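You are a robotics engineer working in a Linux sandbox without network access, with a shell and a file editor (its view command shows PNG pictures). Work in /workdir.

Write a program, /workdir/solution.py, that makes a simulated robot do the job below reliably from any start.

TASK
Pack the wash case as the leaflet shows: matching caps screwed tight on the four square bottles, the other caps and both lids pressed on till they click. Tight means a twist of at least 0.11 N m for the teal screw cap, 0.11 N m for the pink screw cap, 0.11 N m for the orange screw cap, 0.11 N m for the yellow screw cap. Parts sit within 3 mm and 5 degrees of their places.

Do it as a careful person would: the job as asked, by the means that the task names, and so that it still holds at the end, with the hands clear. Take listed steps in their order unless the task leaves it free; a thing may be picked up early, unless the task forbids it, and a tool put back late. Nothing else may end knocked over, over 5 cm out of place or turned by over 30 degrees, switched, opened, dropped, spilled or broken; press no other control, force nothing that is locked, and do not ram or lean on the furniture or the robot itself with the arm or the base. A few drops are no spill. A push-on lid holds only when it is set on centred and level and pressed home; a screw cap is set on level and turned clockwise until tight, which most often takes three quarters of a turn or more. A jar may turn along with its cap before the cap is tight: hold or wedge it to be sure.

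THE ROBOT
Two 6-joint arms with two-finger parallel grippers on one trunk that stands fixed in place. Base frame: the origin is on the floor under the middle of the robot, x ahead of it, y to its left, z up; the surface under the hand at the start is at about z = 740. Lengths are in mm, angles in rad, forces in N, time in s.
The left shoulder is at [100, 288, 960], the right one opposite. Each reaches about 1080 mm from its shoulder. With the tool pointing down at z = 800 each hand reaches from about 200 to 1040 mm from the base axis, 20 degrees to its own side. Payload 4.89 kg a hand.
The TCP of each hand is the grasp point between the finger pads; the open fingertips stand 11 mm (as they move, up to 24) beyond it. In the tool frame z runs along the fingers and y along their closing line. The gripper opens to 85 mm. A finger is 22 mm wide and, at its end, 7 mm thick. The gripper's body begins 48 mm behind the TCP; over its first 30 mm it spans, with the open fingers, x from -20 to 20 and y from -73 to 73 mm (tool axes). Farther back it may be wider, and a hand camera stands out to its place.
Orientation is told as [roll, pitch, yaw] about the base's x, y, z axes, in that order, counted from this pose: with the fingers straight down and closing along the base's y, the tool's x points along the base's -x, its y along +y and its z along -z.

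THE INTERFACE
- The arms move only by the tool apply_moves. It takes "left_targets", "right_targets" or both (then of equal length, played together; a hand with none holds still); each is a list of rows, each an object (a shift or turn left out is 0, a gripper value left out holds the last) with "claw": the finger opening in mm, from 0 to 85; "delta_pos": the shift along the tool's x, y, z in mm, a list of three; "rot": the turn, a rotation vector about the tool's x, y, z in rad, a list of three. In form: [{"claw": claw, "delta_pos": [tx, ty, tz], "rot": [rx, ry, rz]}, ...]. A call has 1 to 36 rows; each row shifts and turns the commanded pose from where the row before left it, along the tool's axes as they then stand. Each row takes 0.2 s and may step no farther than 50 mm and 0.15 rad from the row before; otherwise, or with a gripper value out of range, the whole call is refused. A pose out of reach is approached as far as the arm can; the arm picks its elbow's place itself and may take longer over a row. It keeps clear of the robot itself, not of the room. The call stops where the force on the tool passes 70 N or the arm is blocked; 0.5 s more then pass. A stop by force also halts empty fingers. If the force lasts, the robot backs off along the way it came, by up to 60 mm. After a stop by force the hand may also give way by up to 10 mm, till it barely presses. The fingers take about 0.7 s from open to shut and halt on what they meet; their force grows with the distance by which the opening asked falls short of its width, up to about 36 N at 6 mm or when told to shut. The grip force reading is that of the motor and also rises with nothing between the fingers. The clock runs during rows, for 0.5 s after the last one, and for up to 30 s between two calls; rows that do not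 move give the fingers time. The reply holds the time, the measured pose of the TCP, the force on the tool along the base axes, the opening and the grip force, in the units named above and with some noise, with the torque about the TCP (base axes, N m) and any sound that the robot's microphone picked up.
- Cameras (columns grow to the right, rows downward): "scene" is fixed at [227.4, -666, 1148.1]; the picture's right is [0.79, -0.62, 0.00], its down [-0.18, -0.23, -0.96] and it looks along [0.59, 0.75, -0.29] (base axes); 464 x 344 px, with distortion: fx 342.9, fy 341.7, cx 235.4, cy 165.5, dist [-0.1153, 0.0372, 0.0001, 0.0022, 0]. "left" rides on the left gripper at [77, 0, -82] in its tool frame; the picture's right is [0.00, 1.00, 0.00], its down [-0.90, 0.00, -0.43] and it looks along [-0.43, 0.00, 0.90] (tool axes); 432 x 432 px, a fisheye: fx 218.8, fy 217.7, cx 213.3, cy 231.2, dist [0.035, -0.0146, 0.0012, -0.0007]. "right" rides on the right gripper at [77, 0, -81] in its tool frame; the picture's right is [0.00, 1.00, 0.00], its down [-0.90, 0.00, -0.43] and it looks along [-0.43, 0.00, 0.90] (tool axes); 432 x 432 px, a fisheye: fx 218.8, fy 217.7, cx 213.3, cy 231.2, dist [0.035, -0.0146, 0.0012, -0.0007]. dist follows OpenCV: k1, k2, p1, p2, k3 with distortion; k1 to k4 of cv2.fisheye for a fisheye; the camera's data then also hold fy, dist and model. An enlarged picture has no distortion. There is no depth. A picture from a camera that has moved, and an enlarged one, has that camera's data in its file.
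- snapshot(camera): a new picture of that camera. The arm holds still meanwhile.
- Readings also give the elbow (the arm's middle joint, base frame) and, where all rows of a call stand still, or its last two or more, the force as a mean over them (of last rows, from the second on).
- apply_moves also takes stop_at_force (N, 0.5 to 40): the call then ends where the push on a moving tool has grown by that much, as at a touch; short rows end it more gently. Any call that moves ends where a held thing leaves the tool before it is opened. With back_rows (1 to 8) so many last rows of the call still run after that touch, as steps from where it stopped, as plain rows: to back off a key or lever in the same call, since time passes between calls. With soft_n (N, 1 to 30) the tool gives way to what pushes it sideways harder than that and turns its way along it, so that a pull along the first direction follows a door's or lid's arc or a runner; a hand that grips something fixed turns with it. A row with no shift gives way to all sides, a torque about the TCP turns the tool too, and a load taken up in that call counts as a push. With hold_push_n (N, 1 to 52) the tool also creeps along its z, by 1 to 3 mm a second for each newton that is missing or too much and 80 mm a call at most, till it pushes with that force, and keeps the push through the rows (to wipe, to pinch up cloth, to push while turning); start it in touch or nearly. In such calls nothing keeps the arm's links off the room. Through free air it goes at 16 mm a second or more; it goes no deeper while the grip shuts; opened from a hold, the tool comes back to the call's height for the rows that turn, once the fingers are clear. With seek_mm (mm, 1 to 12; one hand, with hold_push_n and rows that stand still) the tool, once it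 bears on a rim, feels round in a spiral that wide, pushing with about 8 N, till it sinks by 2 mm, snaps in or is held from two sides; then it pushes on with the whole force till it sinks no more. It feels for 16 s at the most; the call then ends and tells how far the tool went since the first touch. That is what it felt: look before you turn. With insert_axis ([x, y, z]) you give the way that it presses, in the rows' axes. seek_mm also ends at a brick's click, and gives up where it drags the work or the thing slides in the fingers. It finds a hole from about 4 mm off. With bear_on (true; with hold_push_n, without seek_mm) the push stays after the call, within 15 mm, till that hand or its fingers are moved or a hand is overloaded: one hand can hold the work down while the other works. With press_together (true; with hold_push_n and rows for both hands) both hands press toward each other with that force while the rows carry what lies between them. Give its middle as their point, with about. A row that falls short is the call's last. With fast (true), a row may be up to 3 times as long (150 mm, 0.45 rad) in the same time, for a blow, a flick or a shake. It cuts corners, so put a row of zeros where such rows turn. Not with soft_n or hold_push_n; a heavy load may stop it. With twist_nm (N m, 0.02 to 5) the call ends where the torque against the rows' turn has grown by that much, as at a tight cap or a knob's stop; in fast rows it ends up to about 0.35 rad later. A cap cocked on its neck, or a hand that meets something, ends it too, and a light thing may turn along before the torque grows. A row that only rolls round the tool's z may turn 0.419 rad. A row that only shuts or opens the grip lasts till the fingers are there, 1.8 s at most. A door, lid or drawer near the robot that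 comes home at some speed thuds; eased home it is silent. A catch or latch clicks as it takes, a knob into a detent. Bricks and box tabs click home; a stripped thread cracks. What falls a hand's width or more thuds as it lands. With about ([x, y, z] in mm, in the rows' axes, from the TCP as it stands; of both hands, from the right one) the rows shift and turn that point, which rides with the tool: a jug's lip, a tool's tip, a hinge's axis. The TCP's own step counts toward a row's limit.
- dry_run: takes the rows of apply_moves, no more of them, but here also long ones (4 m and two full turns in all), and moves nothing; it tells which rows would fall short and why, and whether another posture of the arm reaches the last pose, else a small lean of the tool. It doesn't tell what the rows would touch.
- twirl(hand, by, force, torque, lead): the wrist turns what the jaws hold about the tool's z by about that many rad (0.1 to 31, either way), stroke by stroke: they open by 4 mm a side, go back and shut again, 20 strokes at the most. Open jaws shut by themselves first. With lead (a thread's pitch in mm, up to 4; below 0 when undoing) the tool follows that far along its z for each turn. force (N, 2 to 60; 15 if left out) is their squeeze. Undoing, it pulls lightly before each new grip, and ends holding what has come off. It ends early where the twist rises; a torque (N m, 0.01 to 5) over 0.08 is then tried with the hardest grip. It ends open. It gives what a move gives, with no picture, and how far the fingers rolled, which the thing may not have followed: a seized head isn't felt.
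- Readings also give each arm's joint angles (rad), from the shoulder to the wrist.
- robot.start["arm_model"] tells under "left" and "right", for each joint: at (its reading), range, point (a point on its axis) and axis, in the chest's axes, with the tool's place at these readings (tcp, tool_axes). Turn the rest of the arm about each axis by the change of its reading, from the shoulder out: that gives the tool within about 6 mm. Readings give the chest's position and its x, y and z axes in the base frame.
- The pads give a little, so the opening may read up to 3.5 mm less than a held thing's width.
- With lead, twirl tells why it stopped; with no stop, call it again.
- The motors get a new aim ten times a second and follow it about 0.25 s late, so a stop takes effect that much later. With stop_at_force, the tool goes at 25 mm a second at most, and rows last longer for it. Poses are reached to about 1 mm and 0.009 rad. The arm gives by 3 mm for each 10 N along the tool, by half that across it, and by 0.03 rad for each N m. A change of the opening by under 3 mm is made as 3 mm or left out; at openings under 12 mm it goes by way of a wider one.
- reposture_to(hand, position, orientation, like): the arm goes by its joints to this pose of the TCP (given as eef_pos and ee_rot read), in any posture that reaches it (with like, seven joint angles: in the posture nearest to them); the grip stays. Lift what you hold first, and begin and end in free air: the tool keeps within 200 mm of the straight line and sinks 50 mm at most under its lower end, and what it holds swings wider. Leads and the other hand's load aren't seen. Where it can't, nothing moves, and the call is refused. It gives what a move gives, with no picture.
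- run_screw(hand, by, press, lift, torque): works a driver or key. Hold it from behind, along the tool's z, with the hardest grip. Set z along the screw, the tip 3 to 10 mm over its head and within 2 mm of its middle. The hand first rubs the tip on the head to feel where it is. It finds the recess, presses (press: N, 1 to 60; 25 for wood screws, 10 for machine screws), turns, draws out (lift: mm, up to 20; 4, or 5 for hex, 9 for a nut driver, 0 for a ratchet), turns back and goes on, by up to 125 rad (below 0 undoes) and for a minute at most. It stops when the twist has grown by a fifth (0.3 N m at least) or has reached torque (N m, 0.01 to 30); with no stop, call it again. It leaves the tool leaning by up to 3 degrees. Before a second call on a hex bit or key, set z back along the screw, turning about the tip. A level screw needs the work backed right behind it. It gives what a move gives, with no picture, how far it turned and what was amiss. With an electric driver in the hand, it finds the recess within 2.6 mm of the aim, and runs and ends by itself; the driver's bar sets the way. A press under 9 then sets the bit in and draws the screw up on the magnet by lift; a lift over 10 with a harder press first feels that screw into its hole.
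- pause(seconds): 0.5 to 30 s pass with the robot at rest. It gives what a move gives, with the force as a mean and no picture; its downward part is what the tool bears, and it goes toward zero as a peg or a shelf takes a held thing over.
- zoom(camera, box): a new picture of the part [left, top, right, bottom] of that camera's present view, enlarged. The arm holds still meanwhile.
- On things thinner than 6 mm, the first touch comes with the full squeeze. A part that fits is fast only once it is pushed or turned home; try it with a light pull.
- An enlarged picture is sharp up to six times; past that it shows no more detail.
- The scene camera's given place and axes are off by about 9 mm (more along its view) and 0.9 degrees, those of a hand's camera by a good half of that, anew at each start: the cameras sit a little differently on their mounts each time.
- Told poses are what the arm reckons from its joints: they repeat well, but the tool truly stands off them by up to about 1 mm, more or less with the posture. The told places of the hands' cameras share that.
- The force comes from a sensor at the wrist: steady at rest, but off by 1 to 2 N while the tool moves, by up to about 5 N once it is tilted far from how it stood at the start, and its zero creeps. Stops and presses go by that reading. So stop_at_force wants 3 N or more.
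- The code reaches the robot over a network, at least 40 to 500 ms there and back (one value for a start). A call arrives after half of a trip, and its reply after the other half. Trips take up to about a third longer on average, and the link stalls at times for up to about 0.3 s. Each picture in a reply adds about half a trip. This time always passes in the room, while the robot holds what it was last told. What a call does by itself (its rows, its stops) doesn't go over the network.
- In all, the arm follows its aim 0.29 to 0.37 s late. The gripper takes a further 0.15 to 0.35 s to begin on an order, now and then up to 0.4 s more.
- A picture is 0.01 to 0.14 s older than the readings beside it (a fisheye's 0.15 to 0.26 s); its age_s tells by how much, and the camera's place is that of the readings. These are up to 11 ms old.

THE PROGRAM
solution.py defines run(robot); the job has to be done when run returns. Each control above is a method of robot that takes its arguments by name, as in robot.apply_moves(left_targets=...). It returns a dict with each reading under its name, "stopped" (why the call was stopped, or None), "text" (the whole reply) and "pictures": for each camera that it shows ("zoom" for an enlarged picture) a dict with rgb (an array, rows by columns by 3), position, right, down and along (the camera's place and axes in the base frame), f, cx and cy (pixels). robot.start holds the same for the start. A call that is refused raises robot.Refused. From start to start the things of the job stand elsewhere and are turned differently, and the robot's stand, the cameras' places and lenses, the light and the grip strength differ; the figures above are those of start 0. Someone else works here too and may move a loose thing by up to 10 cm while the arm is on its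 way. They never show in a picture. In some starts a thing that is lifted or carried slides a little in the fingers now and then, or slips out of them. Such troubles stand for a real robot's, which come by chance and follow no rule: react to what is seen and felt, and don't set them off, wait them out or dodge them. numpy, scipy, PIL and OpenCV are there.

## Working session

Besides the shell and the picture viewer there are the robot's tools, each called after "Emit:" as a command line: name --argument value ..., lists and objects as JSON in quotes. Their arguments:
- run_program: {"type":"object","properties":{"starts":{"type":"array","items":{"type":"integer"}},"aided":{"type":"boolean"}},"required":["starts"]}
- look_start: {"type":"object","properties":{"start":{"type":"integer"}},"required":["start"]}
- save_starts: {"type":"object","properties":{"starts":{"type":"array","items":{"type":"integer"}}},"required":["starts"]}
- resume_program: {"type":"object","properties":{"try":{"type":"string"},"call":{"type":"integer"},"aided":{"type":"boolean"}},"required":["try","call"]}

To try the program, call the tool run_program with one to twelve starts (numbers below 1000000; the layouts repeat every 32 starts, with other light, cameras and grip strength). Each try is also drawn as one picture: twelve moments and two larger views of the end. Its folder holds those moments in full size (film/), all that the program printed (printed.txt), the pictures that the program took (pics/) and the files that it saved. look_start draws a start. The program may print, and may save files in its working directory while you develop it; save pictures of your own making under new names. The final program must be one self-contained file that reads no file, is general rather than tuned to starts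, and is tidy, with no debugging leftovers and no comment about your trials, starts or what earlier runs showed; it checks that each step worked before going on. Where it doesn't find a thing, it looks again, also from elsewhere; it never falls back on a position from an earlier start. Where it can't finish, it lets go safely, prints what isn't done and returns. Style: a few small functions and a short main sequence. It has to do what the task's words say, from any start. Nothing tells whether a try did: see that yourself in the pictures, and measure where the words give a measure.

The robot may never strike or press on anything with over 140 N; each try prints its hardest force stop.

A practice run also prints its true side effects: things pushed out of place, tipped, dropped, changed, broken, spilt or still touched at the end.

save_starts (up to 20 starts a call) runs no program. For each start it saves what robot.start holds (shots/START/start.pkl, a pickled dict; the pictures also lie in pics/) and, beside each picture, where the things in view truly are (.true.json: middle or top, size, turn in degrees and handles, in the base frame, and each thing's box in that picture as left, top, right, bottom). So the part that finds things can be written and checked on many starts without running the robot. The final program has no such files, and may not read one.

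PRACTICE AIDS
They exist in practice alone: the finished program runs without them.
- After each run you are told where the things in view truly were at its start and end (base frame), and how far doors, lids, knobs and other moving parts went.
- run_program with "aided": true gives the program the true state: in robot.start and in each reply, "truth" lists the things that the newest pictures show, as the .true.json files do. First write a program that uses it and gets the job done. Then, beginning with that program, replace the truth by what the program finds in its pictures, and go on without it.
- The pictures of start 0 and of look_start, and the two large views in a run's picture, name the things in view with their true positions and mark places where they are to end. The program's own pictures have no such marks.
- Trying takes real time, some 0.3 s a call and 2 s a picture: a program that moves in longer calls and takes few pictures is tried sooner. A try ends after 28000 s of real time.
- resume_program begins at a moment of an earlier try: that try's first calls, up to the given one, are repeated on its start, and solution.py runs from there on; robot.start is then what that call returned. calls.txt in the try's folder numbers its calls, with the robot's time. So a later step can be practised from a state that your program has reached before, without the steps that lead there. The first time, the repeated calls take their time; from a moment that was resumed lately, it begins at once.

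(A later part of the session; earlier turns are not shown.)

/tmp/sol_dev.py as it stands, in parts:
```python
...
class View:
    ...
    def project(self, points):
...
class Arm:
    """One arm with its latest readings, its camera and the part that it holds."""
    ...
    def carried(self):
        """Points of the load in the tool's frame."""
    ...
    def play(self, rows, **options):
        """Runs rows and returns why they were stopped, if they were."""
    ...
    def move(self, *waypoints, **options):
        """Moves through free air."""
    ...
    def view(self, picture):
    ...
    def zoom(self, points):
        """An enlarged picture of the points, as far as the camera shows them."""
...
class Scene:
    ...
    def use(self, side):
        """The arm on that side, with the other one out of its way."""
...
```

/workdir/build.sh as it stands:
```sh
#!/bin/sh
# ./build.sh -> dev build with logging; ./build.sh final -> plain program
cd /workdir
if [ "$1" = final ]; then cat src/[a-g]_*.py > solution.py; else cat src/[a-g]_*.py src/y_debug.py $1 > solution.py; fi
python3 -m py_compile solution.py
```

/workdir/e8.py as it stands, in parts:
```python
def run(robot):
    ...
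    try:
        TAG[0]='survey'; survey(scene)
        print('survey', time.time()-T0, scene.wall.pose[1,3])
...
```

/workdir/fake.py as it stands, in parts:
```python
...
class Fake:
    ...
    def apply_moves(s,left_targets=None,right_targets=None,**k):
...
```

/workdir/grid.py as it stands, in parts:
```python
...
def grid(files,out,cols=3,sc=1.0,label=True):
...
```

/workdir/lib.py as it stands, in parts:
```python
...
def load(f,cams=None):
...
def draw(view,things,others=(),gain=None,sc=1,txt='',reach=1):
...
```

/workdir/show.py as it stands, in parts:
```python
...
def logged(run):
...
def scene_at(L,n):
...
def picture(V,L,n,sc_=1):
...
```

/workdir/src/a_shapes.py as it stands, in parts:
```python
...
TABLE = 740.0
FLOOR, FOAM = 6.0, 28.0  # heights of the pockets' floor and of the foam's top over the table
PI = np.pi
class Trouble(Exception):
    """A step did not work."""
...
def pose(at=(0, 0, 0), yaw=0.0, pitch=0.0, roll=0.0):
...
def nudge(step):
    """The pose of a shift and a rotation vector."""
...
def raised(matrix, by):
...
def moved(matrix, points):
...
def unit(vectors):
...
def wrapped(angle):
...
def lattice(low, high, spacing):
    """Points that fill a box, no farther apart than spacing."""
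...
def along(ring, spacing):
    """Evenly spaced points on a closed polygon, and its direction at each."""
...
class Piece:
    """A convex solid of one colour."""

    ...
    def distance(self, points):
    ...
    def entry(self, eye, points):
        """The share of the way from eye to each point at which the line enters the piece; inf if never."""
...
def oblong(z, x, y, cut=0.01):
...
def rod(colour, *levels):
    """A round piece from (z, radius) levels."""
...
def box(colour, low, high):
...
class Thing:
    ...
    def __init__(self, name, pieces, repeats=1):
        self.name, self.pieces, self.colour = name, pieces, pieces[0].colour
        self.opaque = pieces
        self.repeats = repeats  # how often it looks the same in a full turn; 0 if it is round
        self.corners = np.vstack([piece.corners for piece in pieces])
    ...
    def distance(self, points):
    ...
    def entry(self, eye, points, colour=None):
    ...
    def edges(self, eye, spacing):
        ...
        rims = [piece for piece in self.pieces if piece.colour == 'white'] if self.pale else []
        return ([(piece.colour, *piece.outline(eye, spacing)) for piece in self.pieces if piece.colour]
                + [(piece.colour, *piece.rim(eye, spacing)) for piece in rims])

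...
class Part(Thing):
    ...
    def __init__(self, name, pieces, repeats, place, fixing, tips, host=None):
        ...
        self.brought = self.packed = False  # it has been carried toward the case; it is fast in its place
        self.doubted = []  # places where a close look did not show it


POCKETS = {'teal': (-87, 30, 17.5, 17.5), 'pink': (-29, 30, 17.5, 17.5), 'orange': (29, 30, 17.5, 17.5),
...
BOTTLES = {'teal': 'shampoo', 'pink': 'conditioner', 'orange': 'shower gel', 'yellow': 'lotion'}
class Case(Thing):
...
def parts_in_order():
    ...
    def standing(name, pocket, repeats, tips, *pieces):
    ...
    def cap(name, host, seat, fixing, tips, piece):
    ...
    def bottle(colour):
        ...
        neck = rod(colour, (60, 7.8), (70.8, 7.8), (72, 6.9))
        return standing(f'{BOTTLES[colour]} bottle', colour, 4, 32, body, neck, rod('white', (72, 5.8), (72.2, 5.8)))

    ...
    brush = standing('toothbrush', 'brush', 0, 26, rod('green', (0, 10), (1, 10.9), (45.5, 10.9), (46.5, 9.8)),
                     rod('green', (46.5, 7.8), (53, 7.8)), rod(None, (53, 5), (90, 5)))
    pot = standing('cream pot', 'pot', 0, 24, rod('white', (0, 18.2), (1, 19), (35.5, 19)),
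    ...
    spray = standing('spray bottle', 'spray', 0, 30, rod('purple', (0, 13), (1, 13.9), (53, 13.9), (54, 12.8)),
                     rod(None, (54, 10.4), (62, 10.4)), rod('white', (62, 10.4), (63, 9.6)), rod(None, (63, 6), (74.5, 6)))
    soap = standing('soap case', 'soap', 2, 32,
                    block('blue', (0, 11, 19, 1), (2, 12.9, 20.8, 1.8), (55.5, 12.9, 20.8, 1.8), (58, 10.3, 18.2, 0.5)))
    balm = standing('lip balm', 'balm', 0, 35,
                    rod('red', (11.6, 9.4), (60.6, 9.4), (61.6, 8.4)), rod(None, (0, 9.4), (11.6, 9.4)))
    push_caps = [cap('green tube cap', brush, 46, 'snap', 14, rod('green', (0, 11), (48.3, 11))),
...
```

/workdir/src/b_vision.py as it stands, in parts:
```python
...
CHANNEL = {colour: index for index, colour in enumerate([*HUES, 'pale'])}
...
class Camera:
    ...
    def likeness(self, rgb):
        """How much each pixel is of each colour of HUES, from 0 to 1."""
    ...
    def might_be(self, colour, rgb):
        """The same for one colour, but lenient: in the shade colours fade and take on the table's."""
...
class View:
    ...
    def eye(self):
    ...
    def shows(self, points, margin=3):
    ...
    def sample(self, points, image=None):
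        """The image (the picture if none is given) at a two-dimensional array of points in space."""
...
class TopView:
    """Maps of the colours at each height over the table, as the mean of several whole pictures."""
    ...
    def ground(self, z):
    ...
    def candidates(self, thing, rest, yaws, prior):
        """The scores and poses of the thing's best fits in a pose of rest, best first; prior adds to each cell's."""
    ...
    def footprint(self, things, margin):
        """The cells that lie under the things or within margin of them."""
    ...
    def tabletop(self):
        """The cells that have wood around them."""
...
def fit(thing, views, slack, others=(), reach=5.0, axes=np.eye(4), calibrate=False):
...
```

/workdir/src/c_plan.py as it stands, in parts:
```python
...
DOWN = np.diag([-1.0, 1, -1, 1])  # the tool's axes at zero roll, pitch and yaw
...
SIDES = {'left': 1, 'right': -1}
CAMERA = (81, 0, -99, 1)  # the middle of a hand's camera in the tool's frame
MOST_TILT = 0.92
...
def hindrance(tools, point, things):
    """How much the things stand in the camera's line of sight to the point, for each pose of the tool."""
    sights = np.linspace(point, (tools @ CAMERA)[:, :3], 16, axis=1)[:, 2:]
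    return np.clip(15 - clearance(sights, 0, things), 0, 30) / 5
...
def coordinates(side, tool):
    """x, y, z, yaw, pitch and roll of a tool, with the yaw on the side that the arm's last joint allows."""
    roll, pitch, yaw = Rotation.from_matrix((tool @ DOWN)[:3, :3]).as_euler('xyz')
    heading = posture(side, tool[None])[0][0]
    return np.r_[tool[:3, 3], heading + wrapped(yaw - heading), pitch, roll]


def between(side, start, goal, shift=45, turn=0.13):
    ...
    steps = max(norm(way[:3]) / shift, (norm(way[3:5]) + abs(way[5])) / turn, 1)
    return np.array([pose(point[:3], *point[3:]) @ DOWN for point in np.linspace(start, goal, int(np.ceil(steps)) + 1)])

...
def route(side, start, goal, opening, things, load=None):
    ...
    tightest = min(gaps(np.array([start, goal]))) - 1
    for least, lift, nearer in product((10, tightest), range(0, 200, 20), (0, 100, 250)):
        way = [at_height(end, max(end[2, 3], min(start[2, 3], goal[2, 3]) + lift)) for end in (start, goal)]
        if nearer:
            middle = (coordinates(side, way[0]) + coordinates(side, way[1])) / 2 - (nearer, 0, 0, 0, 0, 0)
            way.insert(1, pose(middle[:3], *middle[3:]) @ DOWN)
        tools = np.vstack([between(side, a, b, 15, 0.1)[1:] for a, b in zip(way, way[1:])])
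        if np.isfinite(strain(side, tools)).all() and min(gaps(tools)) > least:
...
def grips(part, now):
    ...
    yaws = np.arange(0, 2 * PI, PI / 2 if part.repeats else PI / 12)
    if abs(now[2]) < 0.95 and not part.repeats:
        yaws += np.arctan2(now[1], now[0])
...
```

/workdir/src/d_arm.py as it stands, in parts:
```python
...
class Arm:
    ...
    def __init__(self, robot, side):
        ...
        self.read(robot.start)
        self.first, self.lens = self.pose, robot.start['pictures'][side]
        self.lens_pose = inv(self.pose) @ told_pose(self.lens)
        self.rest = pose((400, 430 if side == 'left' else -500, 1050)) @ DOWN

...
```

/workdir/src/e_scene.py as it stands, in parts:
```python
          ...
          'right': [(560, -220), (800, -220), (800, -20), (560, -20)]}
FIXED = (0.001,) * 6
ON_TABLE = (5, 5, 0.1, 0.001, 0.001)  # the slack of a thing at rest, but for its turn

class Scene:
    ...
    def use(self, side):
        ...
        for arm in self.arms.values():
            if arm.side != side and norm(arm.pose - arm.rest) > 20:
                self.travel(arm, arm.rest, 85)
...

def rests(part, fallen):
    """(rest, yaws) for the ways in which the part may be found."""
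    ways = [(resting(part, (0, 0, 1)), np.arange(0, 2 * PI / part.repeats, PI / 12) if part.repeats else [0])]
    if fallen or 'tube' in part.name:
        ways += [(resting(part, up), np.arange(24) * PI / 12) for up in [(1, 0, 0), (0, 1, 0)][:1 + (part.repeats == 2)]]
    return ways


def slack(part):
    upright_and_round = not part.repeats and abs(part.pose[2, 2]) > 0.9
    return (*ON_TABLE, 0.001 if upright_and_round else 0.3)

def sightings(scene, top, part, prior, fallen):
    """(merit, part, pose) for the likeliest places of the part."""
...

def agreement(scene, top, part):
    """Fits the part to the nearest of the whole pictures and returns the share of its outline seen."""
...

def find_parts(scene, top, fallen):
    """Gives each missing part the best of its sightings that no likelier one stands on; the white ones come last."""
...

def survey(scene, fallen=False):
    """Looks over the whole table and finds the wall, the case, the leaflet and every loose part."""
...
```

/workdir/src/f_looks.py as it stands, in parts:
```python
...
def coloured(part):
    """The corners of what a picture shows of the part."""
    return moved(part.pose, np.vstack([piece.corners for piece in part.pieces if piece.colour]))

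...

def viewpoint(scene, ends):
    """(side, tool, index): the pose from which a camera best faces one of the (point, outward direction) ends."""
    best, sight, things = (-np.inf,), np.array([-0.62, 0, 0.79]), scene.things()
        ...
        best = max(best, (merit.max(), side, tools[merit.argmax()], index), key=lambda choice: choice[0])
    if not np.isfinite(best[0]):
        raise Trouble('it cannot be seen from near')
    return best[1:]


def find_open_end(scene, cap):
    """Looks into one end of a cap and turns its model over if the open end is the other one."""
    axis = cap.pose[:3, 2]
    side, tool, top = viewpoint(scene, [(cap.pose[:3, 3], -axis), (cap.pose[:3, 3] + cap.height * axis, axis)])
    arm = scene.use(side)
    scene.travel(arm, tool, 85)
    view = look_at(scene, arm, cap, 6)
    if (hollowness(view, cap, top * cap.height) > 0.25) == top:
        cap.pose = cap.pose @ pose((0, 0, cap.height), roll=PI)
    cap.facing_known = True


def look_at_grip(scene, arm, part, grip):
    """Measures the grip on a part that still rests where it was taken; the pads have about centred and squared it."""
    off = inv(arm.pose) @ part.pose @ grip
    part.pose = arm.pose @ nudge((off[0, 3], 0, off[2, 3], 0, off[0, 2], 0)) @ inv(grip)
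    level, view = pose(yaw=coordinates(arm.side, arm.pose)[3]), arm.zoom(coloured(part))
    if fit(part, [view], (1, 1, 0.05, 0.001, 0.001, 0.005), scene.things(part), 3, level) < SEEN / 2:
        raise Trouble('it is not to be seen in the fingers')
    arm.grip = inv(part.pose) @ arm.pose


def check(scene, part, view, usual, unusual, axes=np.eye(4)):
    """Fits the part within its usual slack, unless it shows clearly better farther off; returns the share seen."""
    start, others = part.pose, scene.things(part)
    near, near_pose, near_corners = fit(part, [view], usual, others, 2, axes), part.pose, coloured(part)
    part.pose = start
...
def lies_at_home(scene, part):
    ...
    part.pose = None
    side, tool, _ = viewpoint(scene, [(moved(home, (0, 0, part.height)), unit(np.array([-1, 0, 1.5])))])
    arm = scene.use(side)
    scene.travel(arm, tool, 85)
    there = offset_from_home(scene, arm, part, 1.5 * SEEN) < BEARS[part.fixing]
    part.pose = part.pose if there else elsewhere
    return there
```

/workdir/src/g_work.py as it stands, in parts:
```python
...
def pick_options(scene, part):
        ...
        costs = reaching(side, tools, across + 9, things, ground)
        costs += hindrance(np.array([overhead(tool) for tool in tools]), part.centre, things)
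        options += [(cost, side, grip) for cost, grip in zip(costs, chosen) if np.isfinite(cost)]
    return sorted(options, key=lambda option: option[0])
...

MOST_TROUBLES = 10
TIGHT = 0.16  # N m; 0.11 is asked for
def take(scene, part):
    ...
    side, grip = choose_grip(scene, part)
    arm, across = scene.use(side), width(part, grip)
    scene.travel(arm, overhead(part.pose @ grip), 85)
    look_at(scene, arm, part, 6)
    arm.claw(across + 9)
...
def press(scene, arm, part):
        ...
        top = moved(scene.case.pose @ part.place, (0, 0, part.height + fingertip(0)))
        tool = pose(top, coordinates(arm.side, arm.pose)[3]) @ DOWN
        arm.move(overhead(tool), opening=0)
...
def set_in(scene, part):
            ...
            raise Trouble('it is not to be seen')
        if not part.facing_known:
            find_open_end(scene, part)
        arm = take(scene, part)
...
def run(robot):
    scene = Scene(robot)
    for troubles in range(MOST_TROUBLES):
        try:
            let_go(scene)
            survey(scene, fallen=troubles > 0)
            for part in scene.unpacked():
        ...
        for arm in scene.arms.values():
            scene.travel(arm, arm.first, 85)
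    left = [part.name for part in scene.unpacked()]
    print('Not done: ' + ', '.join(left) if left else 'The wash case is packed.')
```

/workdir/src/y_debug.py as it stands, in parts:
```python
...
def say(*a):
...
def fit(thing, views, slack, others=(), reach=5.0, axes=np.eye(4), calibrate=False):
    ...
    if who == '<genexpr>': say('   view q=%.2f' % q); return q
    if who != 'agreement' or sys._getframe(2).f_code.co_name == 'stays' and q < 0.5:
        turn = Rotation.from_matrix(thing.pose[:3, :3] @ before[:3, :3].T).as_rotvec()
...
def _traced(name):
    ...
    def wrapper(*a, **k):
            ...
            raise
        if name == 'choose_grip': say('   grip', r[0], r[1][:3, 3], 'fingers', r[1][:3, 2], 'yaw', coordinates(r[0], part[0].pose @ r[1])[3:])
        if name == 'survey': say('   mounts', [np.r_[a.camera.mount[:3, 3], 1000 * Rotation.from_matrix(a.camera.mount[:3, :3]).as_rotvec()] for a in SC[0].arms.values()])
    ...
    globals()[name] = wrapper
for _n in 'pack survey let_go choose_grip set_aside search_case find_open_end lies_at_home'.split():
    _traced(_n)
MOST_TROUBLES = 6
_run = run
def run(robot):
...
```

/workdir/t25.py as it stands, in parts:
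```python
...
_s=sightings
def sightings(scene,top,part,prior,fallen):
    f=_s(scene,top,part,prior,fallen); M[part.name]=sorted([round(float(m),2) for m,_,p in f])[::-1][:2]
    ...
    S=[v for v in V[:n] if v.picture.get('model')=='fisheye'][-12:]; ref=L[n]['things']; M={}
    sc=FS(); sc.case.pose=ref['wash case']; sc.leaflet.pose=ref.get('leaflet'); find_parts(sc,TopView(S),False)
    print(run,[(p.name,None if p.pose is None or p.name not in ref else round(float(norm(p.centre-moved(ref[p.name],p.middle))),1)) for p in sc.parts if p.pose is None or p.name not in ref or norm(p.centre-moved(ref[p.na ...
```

```bash
cd /workdir && cp -r src src_022 && python3 - <<'E'
import re
def sub(f,a,b,n=1):
    s=open(f).read(); assert s.count(a)>=1,(f,a); assert n!=1 or s.count(a)==1,(f,a,s.count(a)); open(f,'w').write(s.replace(a,b))
# --- tilt interpolation and detours
sub('src/c_plan.py','''    """x, y, z, yaw, pitch and roll of a tool, with the yaw on the side that the arm's last joint allows."""
    roll, pitch, yaw = Rotation.from_matrix((tool @ DOWN)[:3, :3]).as_euler('xyz')
    heading = posture(side, tool[None])[0][0]
    return np.r_[tool[:3, 3], heading + wrapped(yaw - heading), pitch, roll]
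''','''    """A tool's x, y, z, its lean about x and y, and its yaw, counted the way round that the last joint goes."""
    lean = Rotation.align_vectors([tool[:3, 2]], [(0, 0, -1)])[0]
    yaw = (lean.inv() * Rotation.from_matrix((tool @ DOWN)[:3, :3])).as_rotvec()[2]
    (heading,), _, (roll,), _ = posture(side, tool[None])
    return np.r_[tool[:3, 3], lean.as_rotvec()[:2], heading + roll + wrapped(yaw - heading - roll)]


def tool_at(point):
    """The pose of a tool with these coordinates."""
    return nudge((*point[:5], 0)) @ pose(yaw=point[5]) @ DOWN
''')
sub('src/c_plan.py','''    return np.array([pose(point[:3], *point[3:]) @ DOWN for point in np.linspace(start, goal, int(np.ceil(steps)) + 1)])''',
'''    return np.array([tool_at(point) for point in np.linspace(start, goal, int(np.ceil(steps)) + 1)])''')
sub('src/c_plan.py','''    for least, lift, nearer in product((10, tightest), range(0, 200, 20), (0, 100, 250)):
        way = [at_height(end, max(end[2, 3], min(start[2, 3], goal[2, 3]) + lift)) for end in (start, goal)]
        if nearer:
            middle = (coordinates(side, way[0]) + coordinates(side, way[1])) / 2 - (nearer, 0, 0, 0, 0, 0)
            way.insert(1, pose(middle[:3], *middle[3:]) @ DOWN)
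''','''    detours = None, (-100, 0), (0, -100), (-250, -100)  # away from the leaflet and the wall
    for least, lift, detour in product((10, tightest), range(0, 200, 20), detours):
        way = [at_height(end, max(end[2, 3], min(start[2, 3], goal[2, 3]) + lift)) for end in (start, goal)]
        if detour:
            way.insert(1, pose((*detour, 0)) @ tool_at((coordinates(side, way[0]) + coordinates(side, way[1])) / 2))
''')
sub('src/c_plan.py','''    sights = np.linspace(point, (tools @ CAMERA)[:, :3], 16, axis=1)[:, 2:]''','''    sights = np.linspace(point, (tools @ LENS)[:, :3], 16, axis=1)[:, 2:]''')
sub('src/c_plan.py','''CAMERA = (81, 0, -99, 1)  # the middle of a hand's camera in the tool's frame''','''CAMERA, LENS = (81, 0, -99, 1), (77, 0, -82, 1)  # the middle and the lens of a hand's camera in the tool's frame''')
sub('src/f_looks.py','coordinates(arm.side, arm.pose)[3]','coordinates(arm.side, arm.pose)[5]')
sub('src/g_work.py','coordinates(arm.side, arm.pose)[3]','coordinates(arm.side, arm.pose)[5]')
sub('src/d_arm.py','''        self.first, self.lens = self.pose, robot.start['pictures'][side]''','''        self.lens = robot.start['pictures'][side]''')
sub('src/d_arm.py','''pose((400, 430 if side == 'left' else -500, 1050)) @ DOWN''','''pose((350, 400, 1050) if side == 'left' else (400, -500, 1050)) @ DOWN''')
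sub('src/g_work.py','arm.first','arm.rest')
# --- sight lines and grips that were tried
sub('src/g_work.py','''        costs += hindrance(np.array([overhead(tool) for tool in tools]), part.centre, things)
''','''        above = np.array([overhead(tool) for tool in tools])
        costs += np.maximum(hindrance(tools, part.centre, things), hindrance(above, part.centre, things))
        for tried in part.tried:
            costs += 3 * (norm(tools @ LENS - tried @ LENS, axis=1) < 70)
''')
sub('src/g_work.py','''    arm, across = scene.use(side), width(part, grip)
''','''    arm, across = scene.use(side), width(part, grip)
    part.tried.append(part.pose @ grip)
''')
sub('src/a_shapes.py','''        self.doubted = []  # places where a close look did not show it
''','''        self.doubted = []  # places where a close look did not show it
        self.tried = []  # poses in which a hand has gone for it
''')
E
grep -n "first" src/[a-g]*.py | head; cat runs/022_start126/printed.txt; ls runs/022_start126; python3 - <<'E'
import pickle
L=pickle.load(open('/workdir/runs/010_start2/log.pkl','rb')); print(L[-1]['t']['soap case'])
E
```

```text
src/a_shapes.py:135:    """Convex pieces that stand on z = 0 of their own frame; the first is the one to look for and to grip."""
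src/b_vision.py:170:        """The scores and poses of the thing's best fits in a pose of rest, best first; prior adds to each cell's."""
src/d_arm.py:35:        for first in range(0, len(rows), 36):
src/d_arm.py:36:            stopped = self.read(self.robot.apply_moves(**{f'{self.side}_targets': rows[first:first + 36]}, **options))
src/g_work.py:53:    """(effort, side, grip) for each way to take the part, the easiest first."""
conditioner bottle: the part slipped out of the fingers
conditioner bottle: it is not where it was seen
conditioner bottle: it is not where it was seen
conditioner bottle: it is not where it was seen
conditioner bottle: it is not where it was seen
conditioner bottle: it is not where it was seen
Not done: conditioner bottle, shower gel bottle, lotion bottle, teal screw cap, pink screw cap, orange screw cap, yellow screw cap, toothbrush, cream pot, spray bottle, soap case, lip balm, green tube cap, white pot lid, purple spray cap, clear lid
calls.txt
film
film.png
log.pkl
log.txt
pics
printed.txt
solution.py
{'name': 'soap case', 'centre': [618.0, -81.0, 769.0], 'size': [26.0, 42.0, 58.0], 'yaw': 49.0, 'tilt': 0, 'foot_top_z': [740.0, 798.0]}
```

```bash
cd /workdir && cat t28.py | head -40; cat t26.py | head -30; nproc; free -g | head -2
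```

```text
from t15 import *
for s,c,yaw in ((3,(754,457),-95),(27,(883,451),-105),(13,(693,486),-86),(25,(984,221),6)):
    sc,tr=prep(s,13); p=sc.parts[13]; start=pose((*c,TABLE),np.radians(yaw))@resting(p,(1,0,0)); p.pose=start
    print(s,'axis',p.pose[:3,2].round(2),[(round(c,1),side,np.round((p.pose@g)[:3,2],2).tolist(),round(best_up(g)[2])) for c,side,g in pick_options(sc,p)], len(free_spots(sc,p)))
    for w in (586,596,616): 
        sc.wall.pose[1,3]=w; p.pose=start; print('  ',w,chain(sc,p))
from show import *
class A:
    def __init__(s,v): s.v=v
    def zoom(s,p): return s.v
import glob
for run in [r[5:] for r in sorted(glob.glob('runs/01[678]_*'))]:
    V,cams,L=logged(run); out=[]
    for n,e in enumerate(L[:-1]):
        if any(name=='cream pot' and who in('offset_from_home','check_home','pack') for who,name,*_ in e['fits']) or any(name=='white pot lid' and who=='offset_from_home' for who,name,*_ in e['fits']):
            sc,T=scene_at(L,n); name=[f[1] for f in e['fits']][-1]
            pot,lid=T['cream pot'],T['white pot lid']; pot.pose=sc.case.pose@pot.place; lid.pose=sc.case.pose@lid.place
            q=check(sc,lid,V[n],(0.5,0.5,0.1,0.001,0.001,.001),(0.5,0.5,5,0.02,0.02,.001))
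            out.append('%s f%d q%.2f dz%.1f'%(name[:5],V[n].picture['f'],q,lid.pose[2,3]-782))
    print(run,' | '.join(out))
2
               total        used        free      shared  buff/cache   available
Mem:               3           0           3           0           0           3
```

```bash
cd /workdir && python3 - <<'E'
def sub(f,a,b,n=1):
    s=open(f).read(); assert s.count(a)>=1,(f,a); assert n!=1 or s.count(a)==1,(f,a,s.count(a)); open(f,'w').write(s.replace(a,b))
A='src/a_shapes.py'
sub(A,'''    """A convex solid of one colour."""''','''    """A convex solid of one colour; 'pale' is white or grey without a sharp outline, None is clear or unknown."""''')
sub(A,'''        self.opaque = pieces
''','''        self.opaque, self.outlined = pieces, [piece for piece in pieces if piece.colour not in (None, 'pale')]
''')
sub(A,'''for piece in self.pieces if piece.colour]
                + [''','''for piece in self.outlined]
                + [''')
sub(A,'''        self.tried = []  # poses in which a hand has gone for it
''','''        self.tried = []  # poses in which a hand has gone for it
        self.guesses = []  # poses between which a close look has yet to decide
        self.seam = None  # the height of a bright line round it
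''')
sub(A,'''        return standing(f'{BOTTLES[colour]} bottle', colour, 4, 32, body, neck, rod('white', (72, 5.8), (72.2, 5.8)))''',
'''        labels = [box('pale', (-x, -y, 23.5), (x, y, 54)) for x, y in ((16.85, 13.4), (13.4, 16.85))]
        return standing(f'{BOTTLES[colour]} bottle', colour, 4, 32, body, neck, *labels,
                        rod('white', (72, 5.8), (72.2, 5.8)))''')
sub(A,"rod(None, (53, 5), (90, 5))","rod('pale', (53, 5), (90, 5))")
sub(A,'''                     rod(None, (54, 10.4), (62, 10.4)), rod('white', (62, 10.4), (63, 9.6)), rod(None, (63, 6), (74.5, 6)))''',
'''                     rod('pale', (54, 10.4), (62, 10.4)), rod('white', (62, 10.4), (63, 9.6)),
                     rod('pale', (63, 6), (74.5, 6)))''')
sub(A,"rod(None, (0, 9.4), (11.6, 9.4)))","rod('pale', (0, 9.4), (11.6, 9.4)))")
sub(A,"    balm = standing(","    soap.seam = 35.9\n    balm = standing(")
B='src/b_vision.py'
open(B,'a').write('''

def resemblance(view, part, points):
    """At how many of the points the picture bears out the part's colour and its pale marks."""
    beyond, rgb = 2 * points - view.eye, view.sample(points[None])[0]
    solid, painted = part.entry(view.eye, beyond), part.entry(view.eye, beyond, part.colour)
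    own, white = view.camera.might_be(part.colour, rgb), view.camera.likeness(rgb)[:, CHANNEL['white']]
    return np.where(painted == solid, 2 * own - 1, white - own) @ (np.isfinite(solid) & view.shows(points))


def seam(view, part):
    """How clearly the picture shows a thin bright line round the part where it has its seam."""
    ring = moved(part.pose, along(np.array(oblong(part.seam, *part.corners.max(0)[:2])), 1)[0])
    lines = ring[part.entry(view.eye, ring) > 0.995] + np.linspace(-3, 3, 13)[:, None, None] * part.pose[:3, 2]
    profile = np.log(view.sample(lines).sum(-1) + 1).mean(1)
    return (2 * profile[3:-3] - profile[:-6] - profile[6:]).max()
''')
S='src/e_scene.py'
s=open(S).read()
a=s.index('def rests('); b=s.index('def slack(')
s=s[:a]+'''def rests(part, fallen):
    """(rest, yaws) for the ways in which the part may be found."""
    yaws = np.arange(24) * PI / 12
    ends = [(0, 0, 1), (0, 0, -1)][:1 + (fallen and not part.hollow)]
    sides = [(1, 0, 0), (0, 1, 0)][:1 + (part.repeats == 2)] * (fallen or 'tube' in part.name)
    return ([(resting(part, up), yaws[:24 // (part.repeats or 24)]) for up in ends]
            + [(resting(part, up), some) for up in sides for some in np.split(yaws, 4 if fallen else 1)])


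'''+s[b:]
a=s.index('def sightings('); b=s.index('def agreement(')
s=s[:a]+'''def sightings(scene, top, part, priors, fallen):
    """(merit, part, pose) for the likeliest places of the part; priors has one for each height at which it may rest."""
    found, cells = [], top.ground(0)[..., :2]
    doubt = sum(0.4 * (norm(cells - place[:2], axis=-1) < 12) for place in part.doubted)
    for (z, prior), (rest, yaws) in product(priors.items(), rests(part, fallen)):
        for _, (score, part.pose) in zip(range(4), top.candidates(part, raised(rest, z), yaws, prior - doubt)):
            if score < 0.45 * max([merit for merit, *_ in found], default=0) - 0.35:
                break
            found.append((score + agreement(scene, top, part), part, part.pose))
    part.pose = None
    return found


'''+s[b:]
a=s.index('def find_parts('); b=s.index('def survey(')
s=s[:a]+'''def find_parts(scene, top):
    """Gives each missing part the best of its sightings that no likelier one stands on; the white ones come last."""
    lost = [part for part in scene.unpacked() if part.pose is None or not stays(scene, top, part)]
    for part in lost:
        part.pose = None
    lid = scene.parts[-1]
    for group in [lid], [p for p in lost if not p.pale and p is not lid], *([p] for p in lost[::-1] if p.pale):
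        fallen = lid not in group and any(part.tried for part in scene.parts)
        taken = top.footprint(scene.things(scene.clutter), 6) | ~top.tabletop() | (top.xs < 360)[:, None]
        priors = {0: -2 * taken - 0.6 * top.footprint([scene.clutter] * (scene.clutter.pose is not None), 0)}
        if fallen:
            foam = top.footprint([scene.case], 0) & ~top.footprint([p for p in scene.parts if p.packed], 4)
            priors[FOAM] = np.where(foam, -0.2, -2)
        found = [sighting for part in group if part in lost for sighting in sightings(scene, top, part, priors, fallen)]
        found.sort(key=lambda sighting: -sighting[0])
        for merit, part, place in found:
            body = moved(place, part.pieces[0].corners.mean(0))[:2]
            free = all(other.pose is None or other.distance(np.r_[body, TABLE + 12]) > 4 for other in group)
            if part.pose is None and merit > 0.5 and free:
                part.pose, part.facing_known = place, not part.hollow or (place[2, 2] > 0.9 and not fallen)
                part.guesses = [guess for _, same, guess in found
                                if fallen and same is part and norm(moved(guess, part.middle) - part.centre) < 45]
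        if scene.clutter.pose is None and lid.pose is not None:
            scene.clutter.pose = pose((0, lid.centre[1] - 85, TABLE))  # they lie beyond the clear lid


'''+s[b:]
s=s.replace('def survey(scene, fallen=False):','def survey(scene):').replace('find_parts(scene, top, fallen)','find_parts(scene, top)')
open(S,'w').write(s)
F='src/f_looks.py'
sub(F,"np.vstack([piece.corners for piece in part.pieces if piece.colour])","np.vstack([piece.corners for piece in part.outlined])")
sub(F,'''def viewpoint(scene, ends):
    """(side, tool, index): the pose from which a camera best faces one of the (point, outward direction) ends."""''',
'''def face(scene, ends):
    """Takes a camera to where it best faces one of the (point, outward direction) ends; returns (arm, index)."""''')
sub(F,'''    if not np.isfinite(best[0]):
        raise Trouble('it cannot be seen from near')
    return best[1:]
''','''    if not np.isfinite(best[0]):
        raise Trouble('it cannot be seen from near')
    _, side, tool, index = best
    scene.travel(scene.use(side), tool, 85)
    return scene.arms[side], index


def best_guess(scene, part, views):
    """(share of its outline seen, pose) for the guess at the part that best explains the pictures."""
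    points = part.centre + lattice((-70, -70, 0), (70, 70, 0), 1.5)
    poses, marks = [], []
    for part.pose in part.guesses:
        share = fit(part, views, slack(part), scene.things(part), 6)
        poses.append(part.pose)
        marks.append((share, sum(resemblance(view, part, points) for view in views),
                      sum(seam(view, part) for view in views) if part.seam else 0))
    shares, colours, seams = np.transpose(marks)
    best = np.argmax(shares + colours / max(colours.max(), 1) + np.clip(2 * seams, 0, 0.15))
    return shares[best], poses[best]


def examine(scene, part):
    """Looks from two sides at a part that may have fallen, to see how it lies."""
    corners, centre = np.vstack([moved(guess, part.corners) for guess in part.guesses]), part.centre
    views = [face(scene, [(centre, unit(np.array([-1, sideways, 1.5])))])[0].zoom(corners) for sideways in (-1, 1)]
    share, part.pose = best_guess(scene, part, views)
    if share < SEEN:
        part.doubted.append(part.centre)
        raise Trouble('it is not where it was seen')
    part.guesses = []
''')
sub(F,'''    side, tool, top = viewpoint(scene, [(cap.pose[:3, 3], -axis), (cap.pose[:3, 3] + cap.height * axis, axis)])
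    arm = scene.use(side)
    scene.travel(arm, tool, 85)
''','''    arm, top = face(scene, [(cap.pose[:3, 3], -axis), (cap.pose[:3, 3] + cap.height * axis, axis)])
''')
sub(F,'''    side, tool, _ = viewpoint(scene, [(moved(home, (0, 0, part.height)), unit(np.array([-1, 0, 1.5])))])
    arm = scene.use(side)
    scene.travel(arm, tool, 85)
''','''    arm, _ = face(scene, [(moved(home, (0, 0, part.height)), unit(np.array([-1, 0, 1.5])))])
''')
sub(F,'''    part.pose = part.pose if there else elsewhere
''','''    if there:
        part.guesses, part.facing_known = [], True
    else:
        part.pose = elsewhere
''')
G='src/g_work.py'
sub(G,'''        if not part.facing_known:
''','''        if part.guesses:
            examine(scene, part)
        if not part.facing_known:
''')
sub(G,'''    for troubles in range(MOST_TROUBLES):''','''    for _ in range(MOST_TROUBLES):''')
sub(G,'survey(scene, fallen=troubles > 0)','survey(scene)')
sub(G,'MOST_TROUBLES = 10','MOST_TROUBLES = 12')
E
sed -i 's/def sightings(scene,top,part,prior,fallen)/def sightings(scene,top,part,prior,fallen)/; s/find_parts(sc,TopView(S),False)/find_parts(sc,TopView(S))/' t25.py
cat > t29.py <<'E'
# later surveys of a run: what the finder makes of lost parts
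from show import *
import lib
run=sys.argv[1]; V,cams,L=logged(run)
tags=[e['tag'] for e in L]
ends=[i for i in range(1,len(L)) if tags[i-1]=='survey' and tags[i]!='survey']
for n in [ends[int(k)] for k in sys.argv[2:]]:
    a=n
    while tags[a-1]=='survey' and a>n-12: a-=1
    S=[v for v in V[a:n] if v.picture.get('model')=='fisheye']
    sc,T=scene_at(L,a); sc.case.pose=L[n]['things']['wash case']
    k=[p.name for p in sc.parts].index(tags[n])
    for i,p in enumerate(sc.parts): p.packed=i<k
    sc.parts[0].tried=[np.eye(4)]; sc.follow_case()
    t0=time.time(); find_parts(sc,TopView(S)); print(n,len(S),'%.0fs'%(time.time()-t0))
    for p in sc.unpacked():
        if p.pose is None: print(p.name,None)
        for g in p.guesses: print('  ',p.name,moved(g,p.middle).round(0),'axis',g[:3,2].round(2))
E
python3 t29.py 022_start126 1; python3 t29.py 022_start120 1 5; python3 t29.py 022_start125 1 3;  python3 t29.py 022_start117 1 2
```

```text
42 10 6s
   conditioner bottle [546. 329. 757.] axis [-0.7   0.71  0.  ]
   conditioner bottle [563. 308. 776.] axis [ 0.  0. -1.]
   conditioner bottle [563. 308. 776.] axis [-0. -0.  1.]
   conditioner bottle [568. 329. 757.] axis [0.32 0.95 0.  ]
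   conditioner bottle [547. 304. 757.] axis [-0.72 -0.69  0.  ]
   conditioner bottle [551. 325. 757.] axis [ 0.92 -0.4   0.  ]
   conditioner bottle [563. 292. 757.] axis [ 0.03 -1.   -0.  ]
   conditioner bottle [557. 299. 757.] axis [ 0.43  0.9  -0.  ]
   conditioner bottle [562. 300. 757.] axis [ 0.13  0.99 -0.  ]
   conditioner bottle [539. 353. 776.] axis [0. 0. 1.]
   conditioner bottle [527. 320. 757.] axis [-0.34 -0.94  0.  ]
   conditioner bottle [523. 353. 776.] axis [ 0.  0. -1.]
49 10 13s
   shower gel bottle [766. 190. 776.] axis [ 0. -0.  1.]
   shower gel bottle [764. 189. 757.] axis [ 0.01 -1.   -0.  ]
   shower gel bottle [764. 189. 757.] axis [ 0.01 -1.   -0.  ]
   shower gel bottle [764. 180. 757.] axis [ 0.04  1.   -0.  ]
   shower gel bottle [764. 181. 757.] axis [0.06 1.   0.  ]
   shower gel bottle [767. 211. 776.] axis [-0. -0. -1.]
   shower gel bottle [770. 169. 776.] axis [-0. -0. -1.]
   cream pot [667. 117. 762.] axis [ 0. -0.  1.]
   cream pot [668. 116. 762.] axis [ 0.  0. -1.]
   cream pot [666. 114. 759.] axis [-0.68 -0.74  0.  ]
   cream pot [668. 113. 759.] axis [ 0.53 -0.85 -0.  ]
   cream pot [666. 114. 759.] axis [ 0.72  0.7  -0.  ]
   cream pot [669. 114. 759.] axis [-0.68  0.74 -0.  ]
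140 10 3s
   soap case [616. 341. 753.] axis [-0.08  1.    0.  ]
   soap case [616. 341. 753.] axis [ 0.08 -1.   -0.  ]
   soap case [616. 341. 753.] axis [-0.07  1.    0.  ]
   soap case [616. 341. 753.] axis [ 0.07 -1.   -0.  ]
   soap case [621. 341. 761.] axis [ 0.04 -1.   -0.  ]
   soap case [621. 341. 761.] axis [-0.02  1.    0.  ]
   soap case [617. 327. 769.] axis [ 0.  0. -1.]
   soap case [617. 327. 769.] axis [-0. -0.  1.]
   soap case [615. 344. 769.] axis [ 0.  0. -1.]
   soap case [614. 344. 769.] axis [-0. -0.  1.]
49 10 12s
   shower gel bottle [755. 235. 776.] axis [0. 0. 1.]
   shower gel bottle [750. 223. 757.] axis [-0.07  1.   -0.  ]
   shower gel bottle [751. 232. 757.] axis [-0.77 -0.64 -0.  ]
   shower gel bottle [751. 242. 757.] axis [-0.09 -1.    0.  ]
   shower gel bottle [748. 229. 757.] axis [0.33 0.94 0.  ]
   shower gel bottle [753. 251. 776.] axis [-0. -0. -1.]
   shower gel bottle [754. 221. 776.] axis [-0. -0. -1.]
   cream pot [598. 341. 762.] axis [0. 0. 1.]
   cream pot [597. 339. 762.] axis [ 0.  0. -1.]
   cream pot [598. 344. 759.] axis [-0.07 -1.   -0.  ]
   cream pot [599. 338. 759.] axis [-0.05  1.   -0.  ]
   cream pot [601. 340. 759.] axis [-1.    0.07 -0.  ]
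   cream pot [600. 340. 759.] axis [ 0.98 -0.18  0.  ]
164 10 2s
   purple spray cap [914. 218. 754.] axis [-1.    0.07 -0.  ]
   purple spray cap [914. 217. 754.] axis [ 1.   -0.05  0.  ]
   purple spray cap [914. 217. 753.] axis [0. 0. 1.]
   purple spray cap [913. 218. 754.] axis [ 0.08  1.   -0.  ]
   purple spray cap [913. 218. 754.] axis [-0.07 -1.    0.  ]Traceback (most recent call last):
  File "/workdir/t29.py", line 7, in <module>
    for n in [ends[int(k)] for k in sys.argv[2:]]:
              ~~~~^^^^^^^^
IndexError: list index out of range
```

```bash
cd /workdir && cat >> t29.py <<'E'
        if p.guesses and p.name==tags[n]:
            ims=[]; m=[i for i in range(n,n+4) if any(f[0]=='look_at' for f in L[i]['fits'])][0]
            keep=p.pose; pts=p.centre+lattice((-70,-70,0),(70,70,0),1.5)
            for p.pose in p.guesses[:12]:
                q=fit(p,[V[m]],slack(p),sc.things(p),6)
                ims.append(draw(V[m],[p],sc.things(p),sc=.7,txt='%.2f %d'%(q,resemblance(V[m],p,pts))))
            grid(ims,'v/a.png',4)
E
python3 t29.py 022_start126 1 >/dev/null
```

```text
(no output)
```

View /workdir/v/a.png

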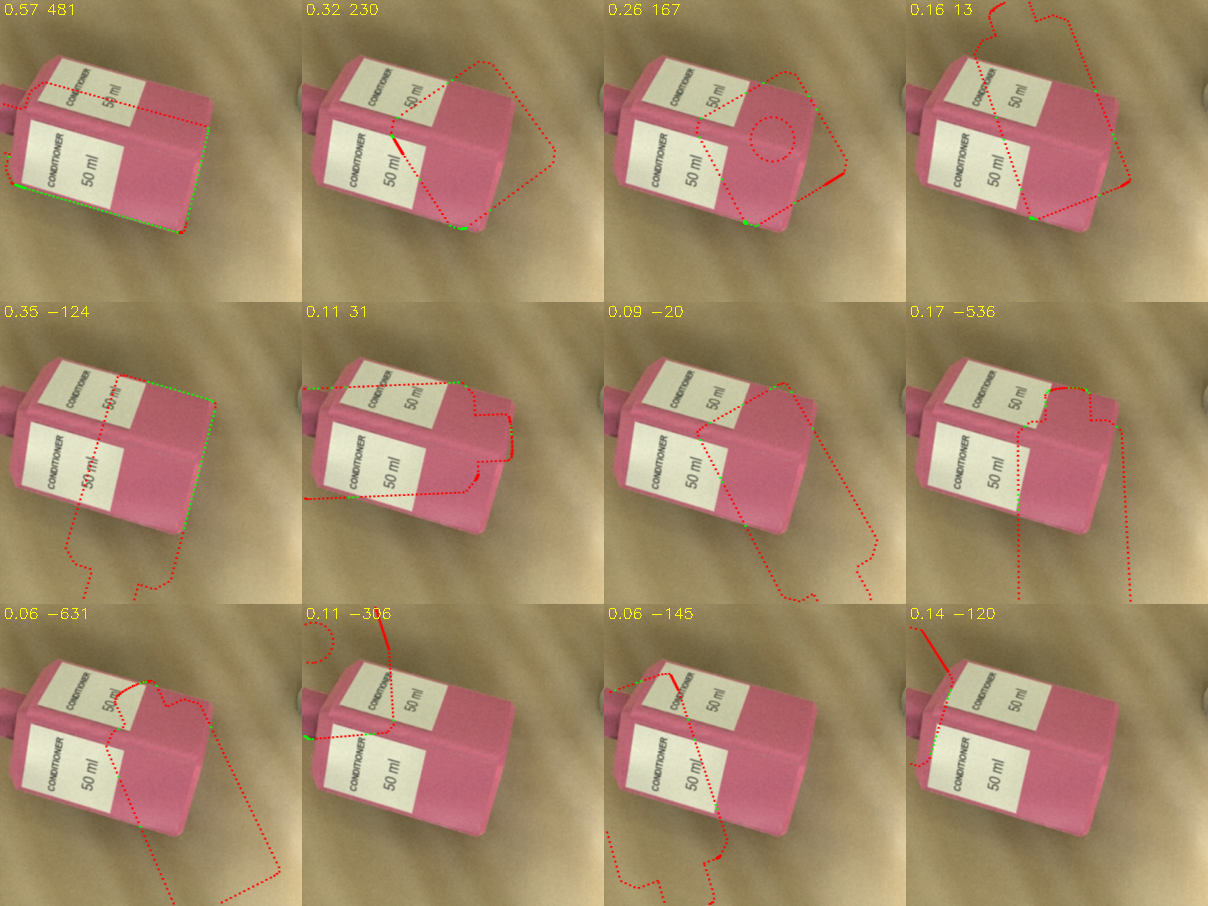

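```bash
cd /workdir && cat > t30.py <<'E'
from show import *
run=sys.argv[1]; V,cams,L=logged(run); a,b=int(sys.argv[2]),int(sys.argv[3]); c=np.array([float(x) for x in sys.argv[4:7]]); ims=[]
for n in range(a,b):
    v=V[n]
    if not v.shows(c[None],10)[0]: continue
    s=v.project(c[None])[0]; r=55*v.picture['f']/norm(v.eye-c)
    im=cv2.warpAffine(np.float32(v.picture['rgb'][:,:,::-1]),np.float32([[150/r,0,150-s[0]*150/r],[0,150/r,150-s[1]*150/r]]),(300,300),flags=cv2.INTER_CUBIC)
    im=np.clip(im*130/np.median(v.rgb[...,1]),0,255).astype(np.uint8); cv2.putText(im,'%d %s'%(n,unit(v.eye-c).round(1)),(3,14),0,0.5,(0,255,255),1); ims.append(im)
grid(ims[:12],'v/a.png',4)
E
python3 t30.py 022_start126 32 45 548 325 757
```

```text
(no output)
```

View /workdir/v/a.png

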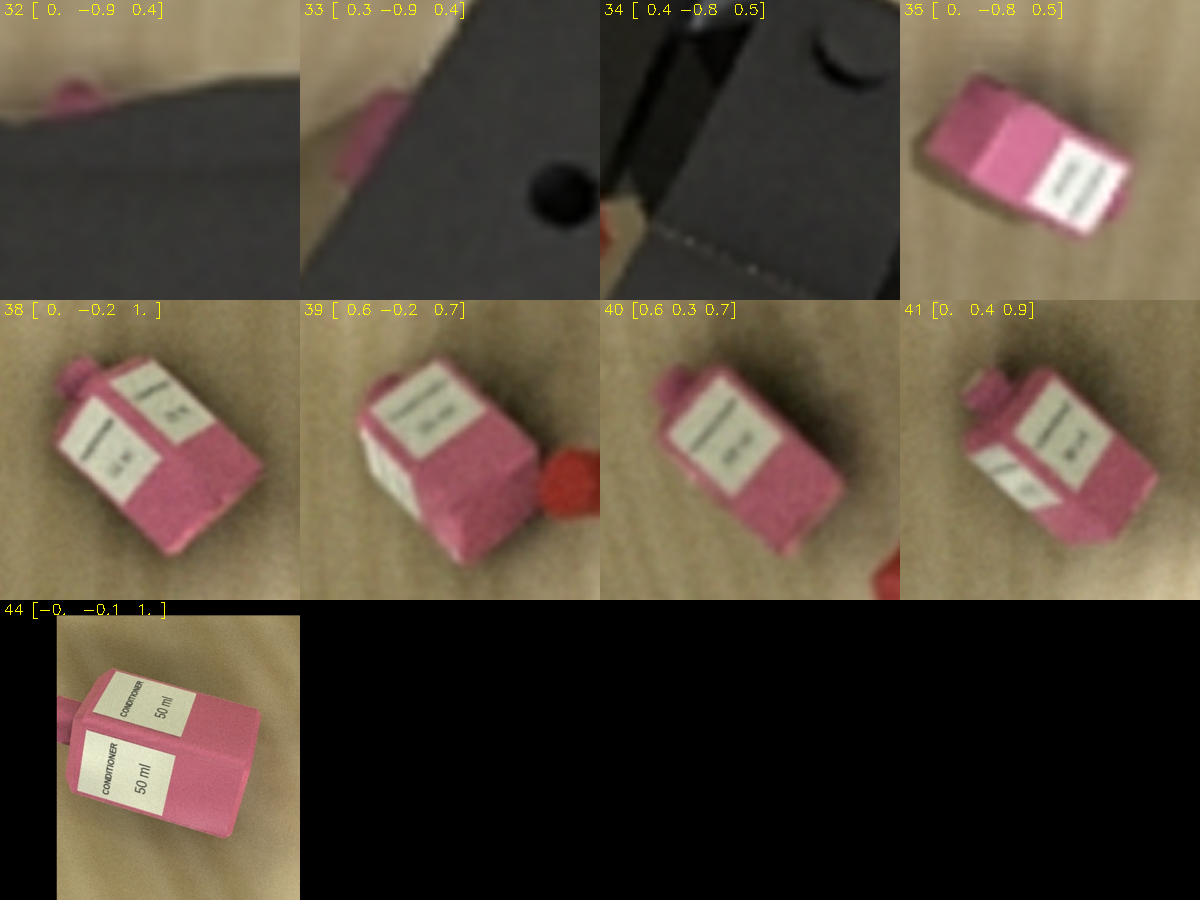

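```bash
cd /workdir && python3 - <<'E'
def sub(f,a,b,n=1):
    s=open(f).read(); assert s.count(a)>=1,(f,a); assert n!=1 or s.count(a)==1,(f,a,s.count(a)); open(f,'w').write(s.replace(a,b))
sub('src/e_scene.py','''    sides = [(1, 0, 0), (0, 1, 0)][:1 + (part.repeats == 2)] * (fallen or 'tube' in part.name)
''','''    sides = SIDES_UP[part.repeats] if fallen or 'tube' in part.name else []
''')
sub('src/e_scene.py','''FIXED = (0.001,) * 6
''','''SIDES_UP = {0: [(1, 0, 0)], 2: [(1, 0, 0), (0, 1, 0)], 4: [(1, 0, 0), (1, 1, 0)]}  # a bottle can lie on its bevel
FIXED = (0.001,) * 6
''')
sub('src/c_plan.py',"    if abs(now[2]) < 0.95 and not part.repeats:","    if abs(now[2]) < 0.95:")
sub('src/y_debug.py',"find_open_end lies_at_home'","find_open_end lies_at_home examine'")
sub('src/y_debug.py',"coordinates(r[0], part[0].pose @ r[1])[3:])","coordinates(r[0], part[0].pose @ r[1])[3:], 'axis', part[0].pose[:3, 2])")
sub('src/y_debug.py',"if who != 'agreement' or","if who not in ('agreement', 'best_guess') or")
sub('src/y_debug.py',"MOST_TROUBLES = 6\n",'''_best_guess = best_guess
def best_guess(scene, part, views):
    views[-1].entry['guesses'] = part.name, list(part.guesses), [v.n for v in views], part.pose
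    share, place = _best_guess(scene, part, views)
    views[-1].entry['fits'].append(('examine', part.name, place, place, share))
    say('   EXAMINE', part.name, '#%d' % views[-1].n, len(part.guesses), 'guesses q=%.2f' % share, moved(place, part.middle), 'axis', place[:3, 2], 'up', place[2, :3], 'true', views[-1].entry.get('truth', {}).get(part.name))
    return share, place
_zoom = Arm.zoom
def _truth_zoom(self, points):
    robot, seen = self.robot, {}
    class Spy:
        def zoom(_, **k):
            reply = robot.zoom(**k); seen.update({t['name']: t for t in reply.get('truth', [])}); return reply
    self.robot = Spy()
    try: view = _zoom(self, points)
    finally: self.robot = robot
    view.entry['truth'] = seen
    return view
Arm.zoom = _truth_zoom
MOST_TROUBLES = 8
''')
E
cat > e10.py <<'E'
# dev only: drops parts on purpose to practise the recovery
RNG, DROPS, FAILS, GIVEN_UP = [], set(), {}, set()
_bring_over = bring_over
def bring_over(scene, arm):
    part, rng = arm.load, RNG[0]
    if part.name not in DROPS and part is not scene.parts[-1]:
        DROPS.add(part.name)
        cost, target = best_home(scene, arm.side, part, arm.grip)
        if rng.random() < (0.45 if part.fixing == 'screw' or part.repeats == 4 else 0.8):
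            share = 0 if target is None or not np.isfinite(cost) or rng.random() < 0.6 else rng.uniform(0.2, 0.9)
            if share:
                tools = between(arm.side, arm.pose, overhead(target @ arm.grip, arm.carried()), 10)
                scene.travel(arm, tools[int(share * (len(tools) - 1))])
            a = rng.uniform(-PI, PI); c = part.centre
            tilted = pose(c) @ nudge((0, 0, 5, *(rng.uniform(0, 0.35) * np.array([np.cos(a), np.sin(a), 0])))) @ pose(-c) @ arm.pose
            if np.isfinite(effort(arm.side, tilted[None], 85, scene.things(part))[0]): arm.move(tilted)
            say('   DROP', part.name, 'share %.2f' % share, 'at', part.centre, 'case', scene.case.centre)
            arm.load = None
            arm.robot.apply_moves(**{f'{arm.side}_targets': [{'claw': 85.0}]}); arm.play([{}] * 5)
            FAILS[part.name] = -1
            raise Trouble('dropped on purpose')
    return _bring_over(scene, arm)
_pack = pack
def pack(scene, part):
    if FAILS.get(part.name, 0) >= 3 or part.host in GIVEN_UP or (part is scene.parts[-1] and GIVEN_UP):
        say('!! GIVEN UP', part.name); GIVEN_UP.add(part); return
    try: _pack(scene, part)
    except Trouble:
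        FAILS[part.name] = FAILS.get(part.name, 0) + 1; raise
MOST_TROUBLES = 30
_run2 = run
def run(robot):
    RNG.append(np.random.default_rng(int(robot.start['pictures']['scene']['rgb'].astype(int).sum())))
    _run2(robot)
E
./build.sh e10.py && python3 t29.py 022_start126 1 | head -5; time python3 t27.py runs/022_start121 runs/022_start114 runs/022_start119 runs/022_start123
```

```text
42 10 9s
   conditioner bottle [546. 328. 762.] axis [-0.69  0.72  0.  ]
   conditioner bottle [546. 328. 762.] axis [-0.69  0.72  0.  ]
   conditioner bottle [546. 329. 757.] axis [-0.7   0.71  0.  ]
   conditioner bottle [563. 308. 776.] axis [ 0.  0. -1.]
022_start121 11s wall 583.0 ymax 397 l0 l0 r0 l0 l15>l0 l15>l0 r0 l0 l0 l30 FAIL l0 l0 [l15>l45>l0|l45>l0] r15>r0 l15>l0 r0
022_start114 10s wall 632.0 ymax 469 l0 l0 l0 l0 r0>l0 l15>l0 l15>l0 r15>r0 l0 l15 l15 l0 l0 [l45>l0|l0>l45>l0] l0 r15>l0 r0
022_start119 7s wall 684.0 ymax 528 l0 l0 l0 l0 r0>l0 l0 l0 l0 l0 l0 l0 l0 l0 [l15>l45>l0|l15>l45>l0] l0 l0 r0
022_start123 10s wall 582.0 ymax 451 l0 l0 r0 l15 l0 l0 r0 l15>r0 l0 l0 l15 l30>l0 l0 [l45>l0|l15>l45>l0] r15>l0 r15>l0 r0
real	0m39.578s
user	1m3.070s
sys	0m0.792s
```

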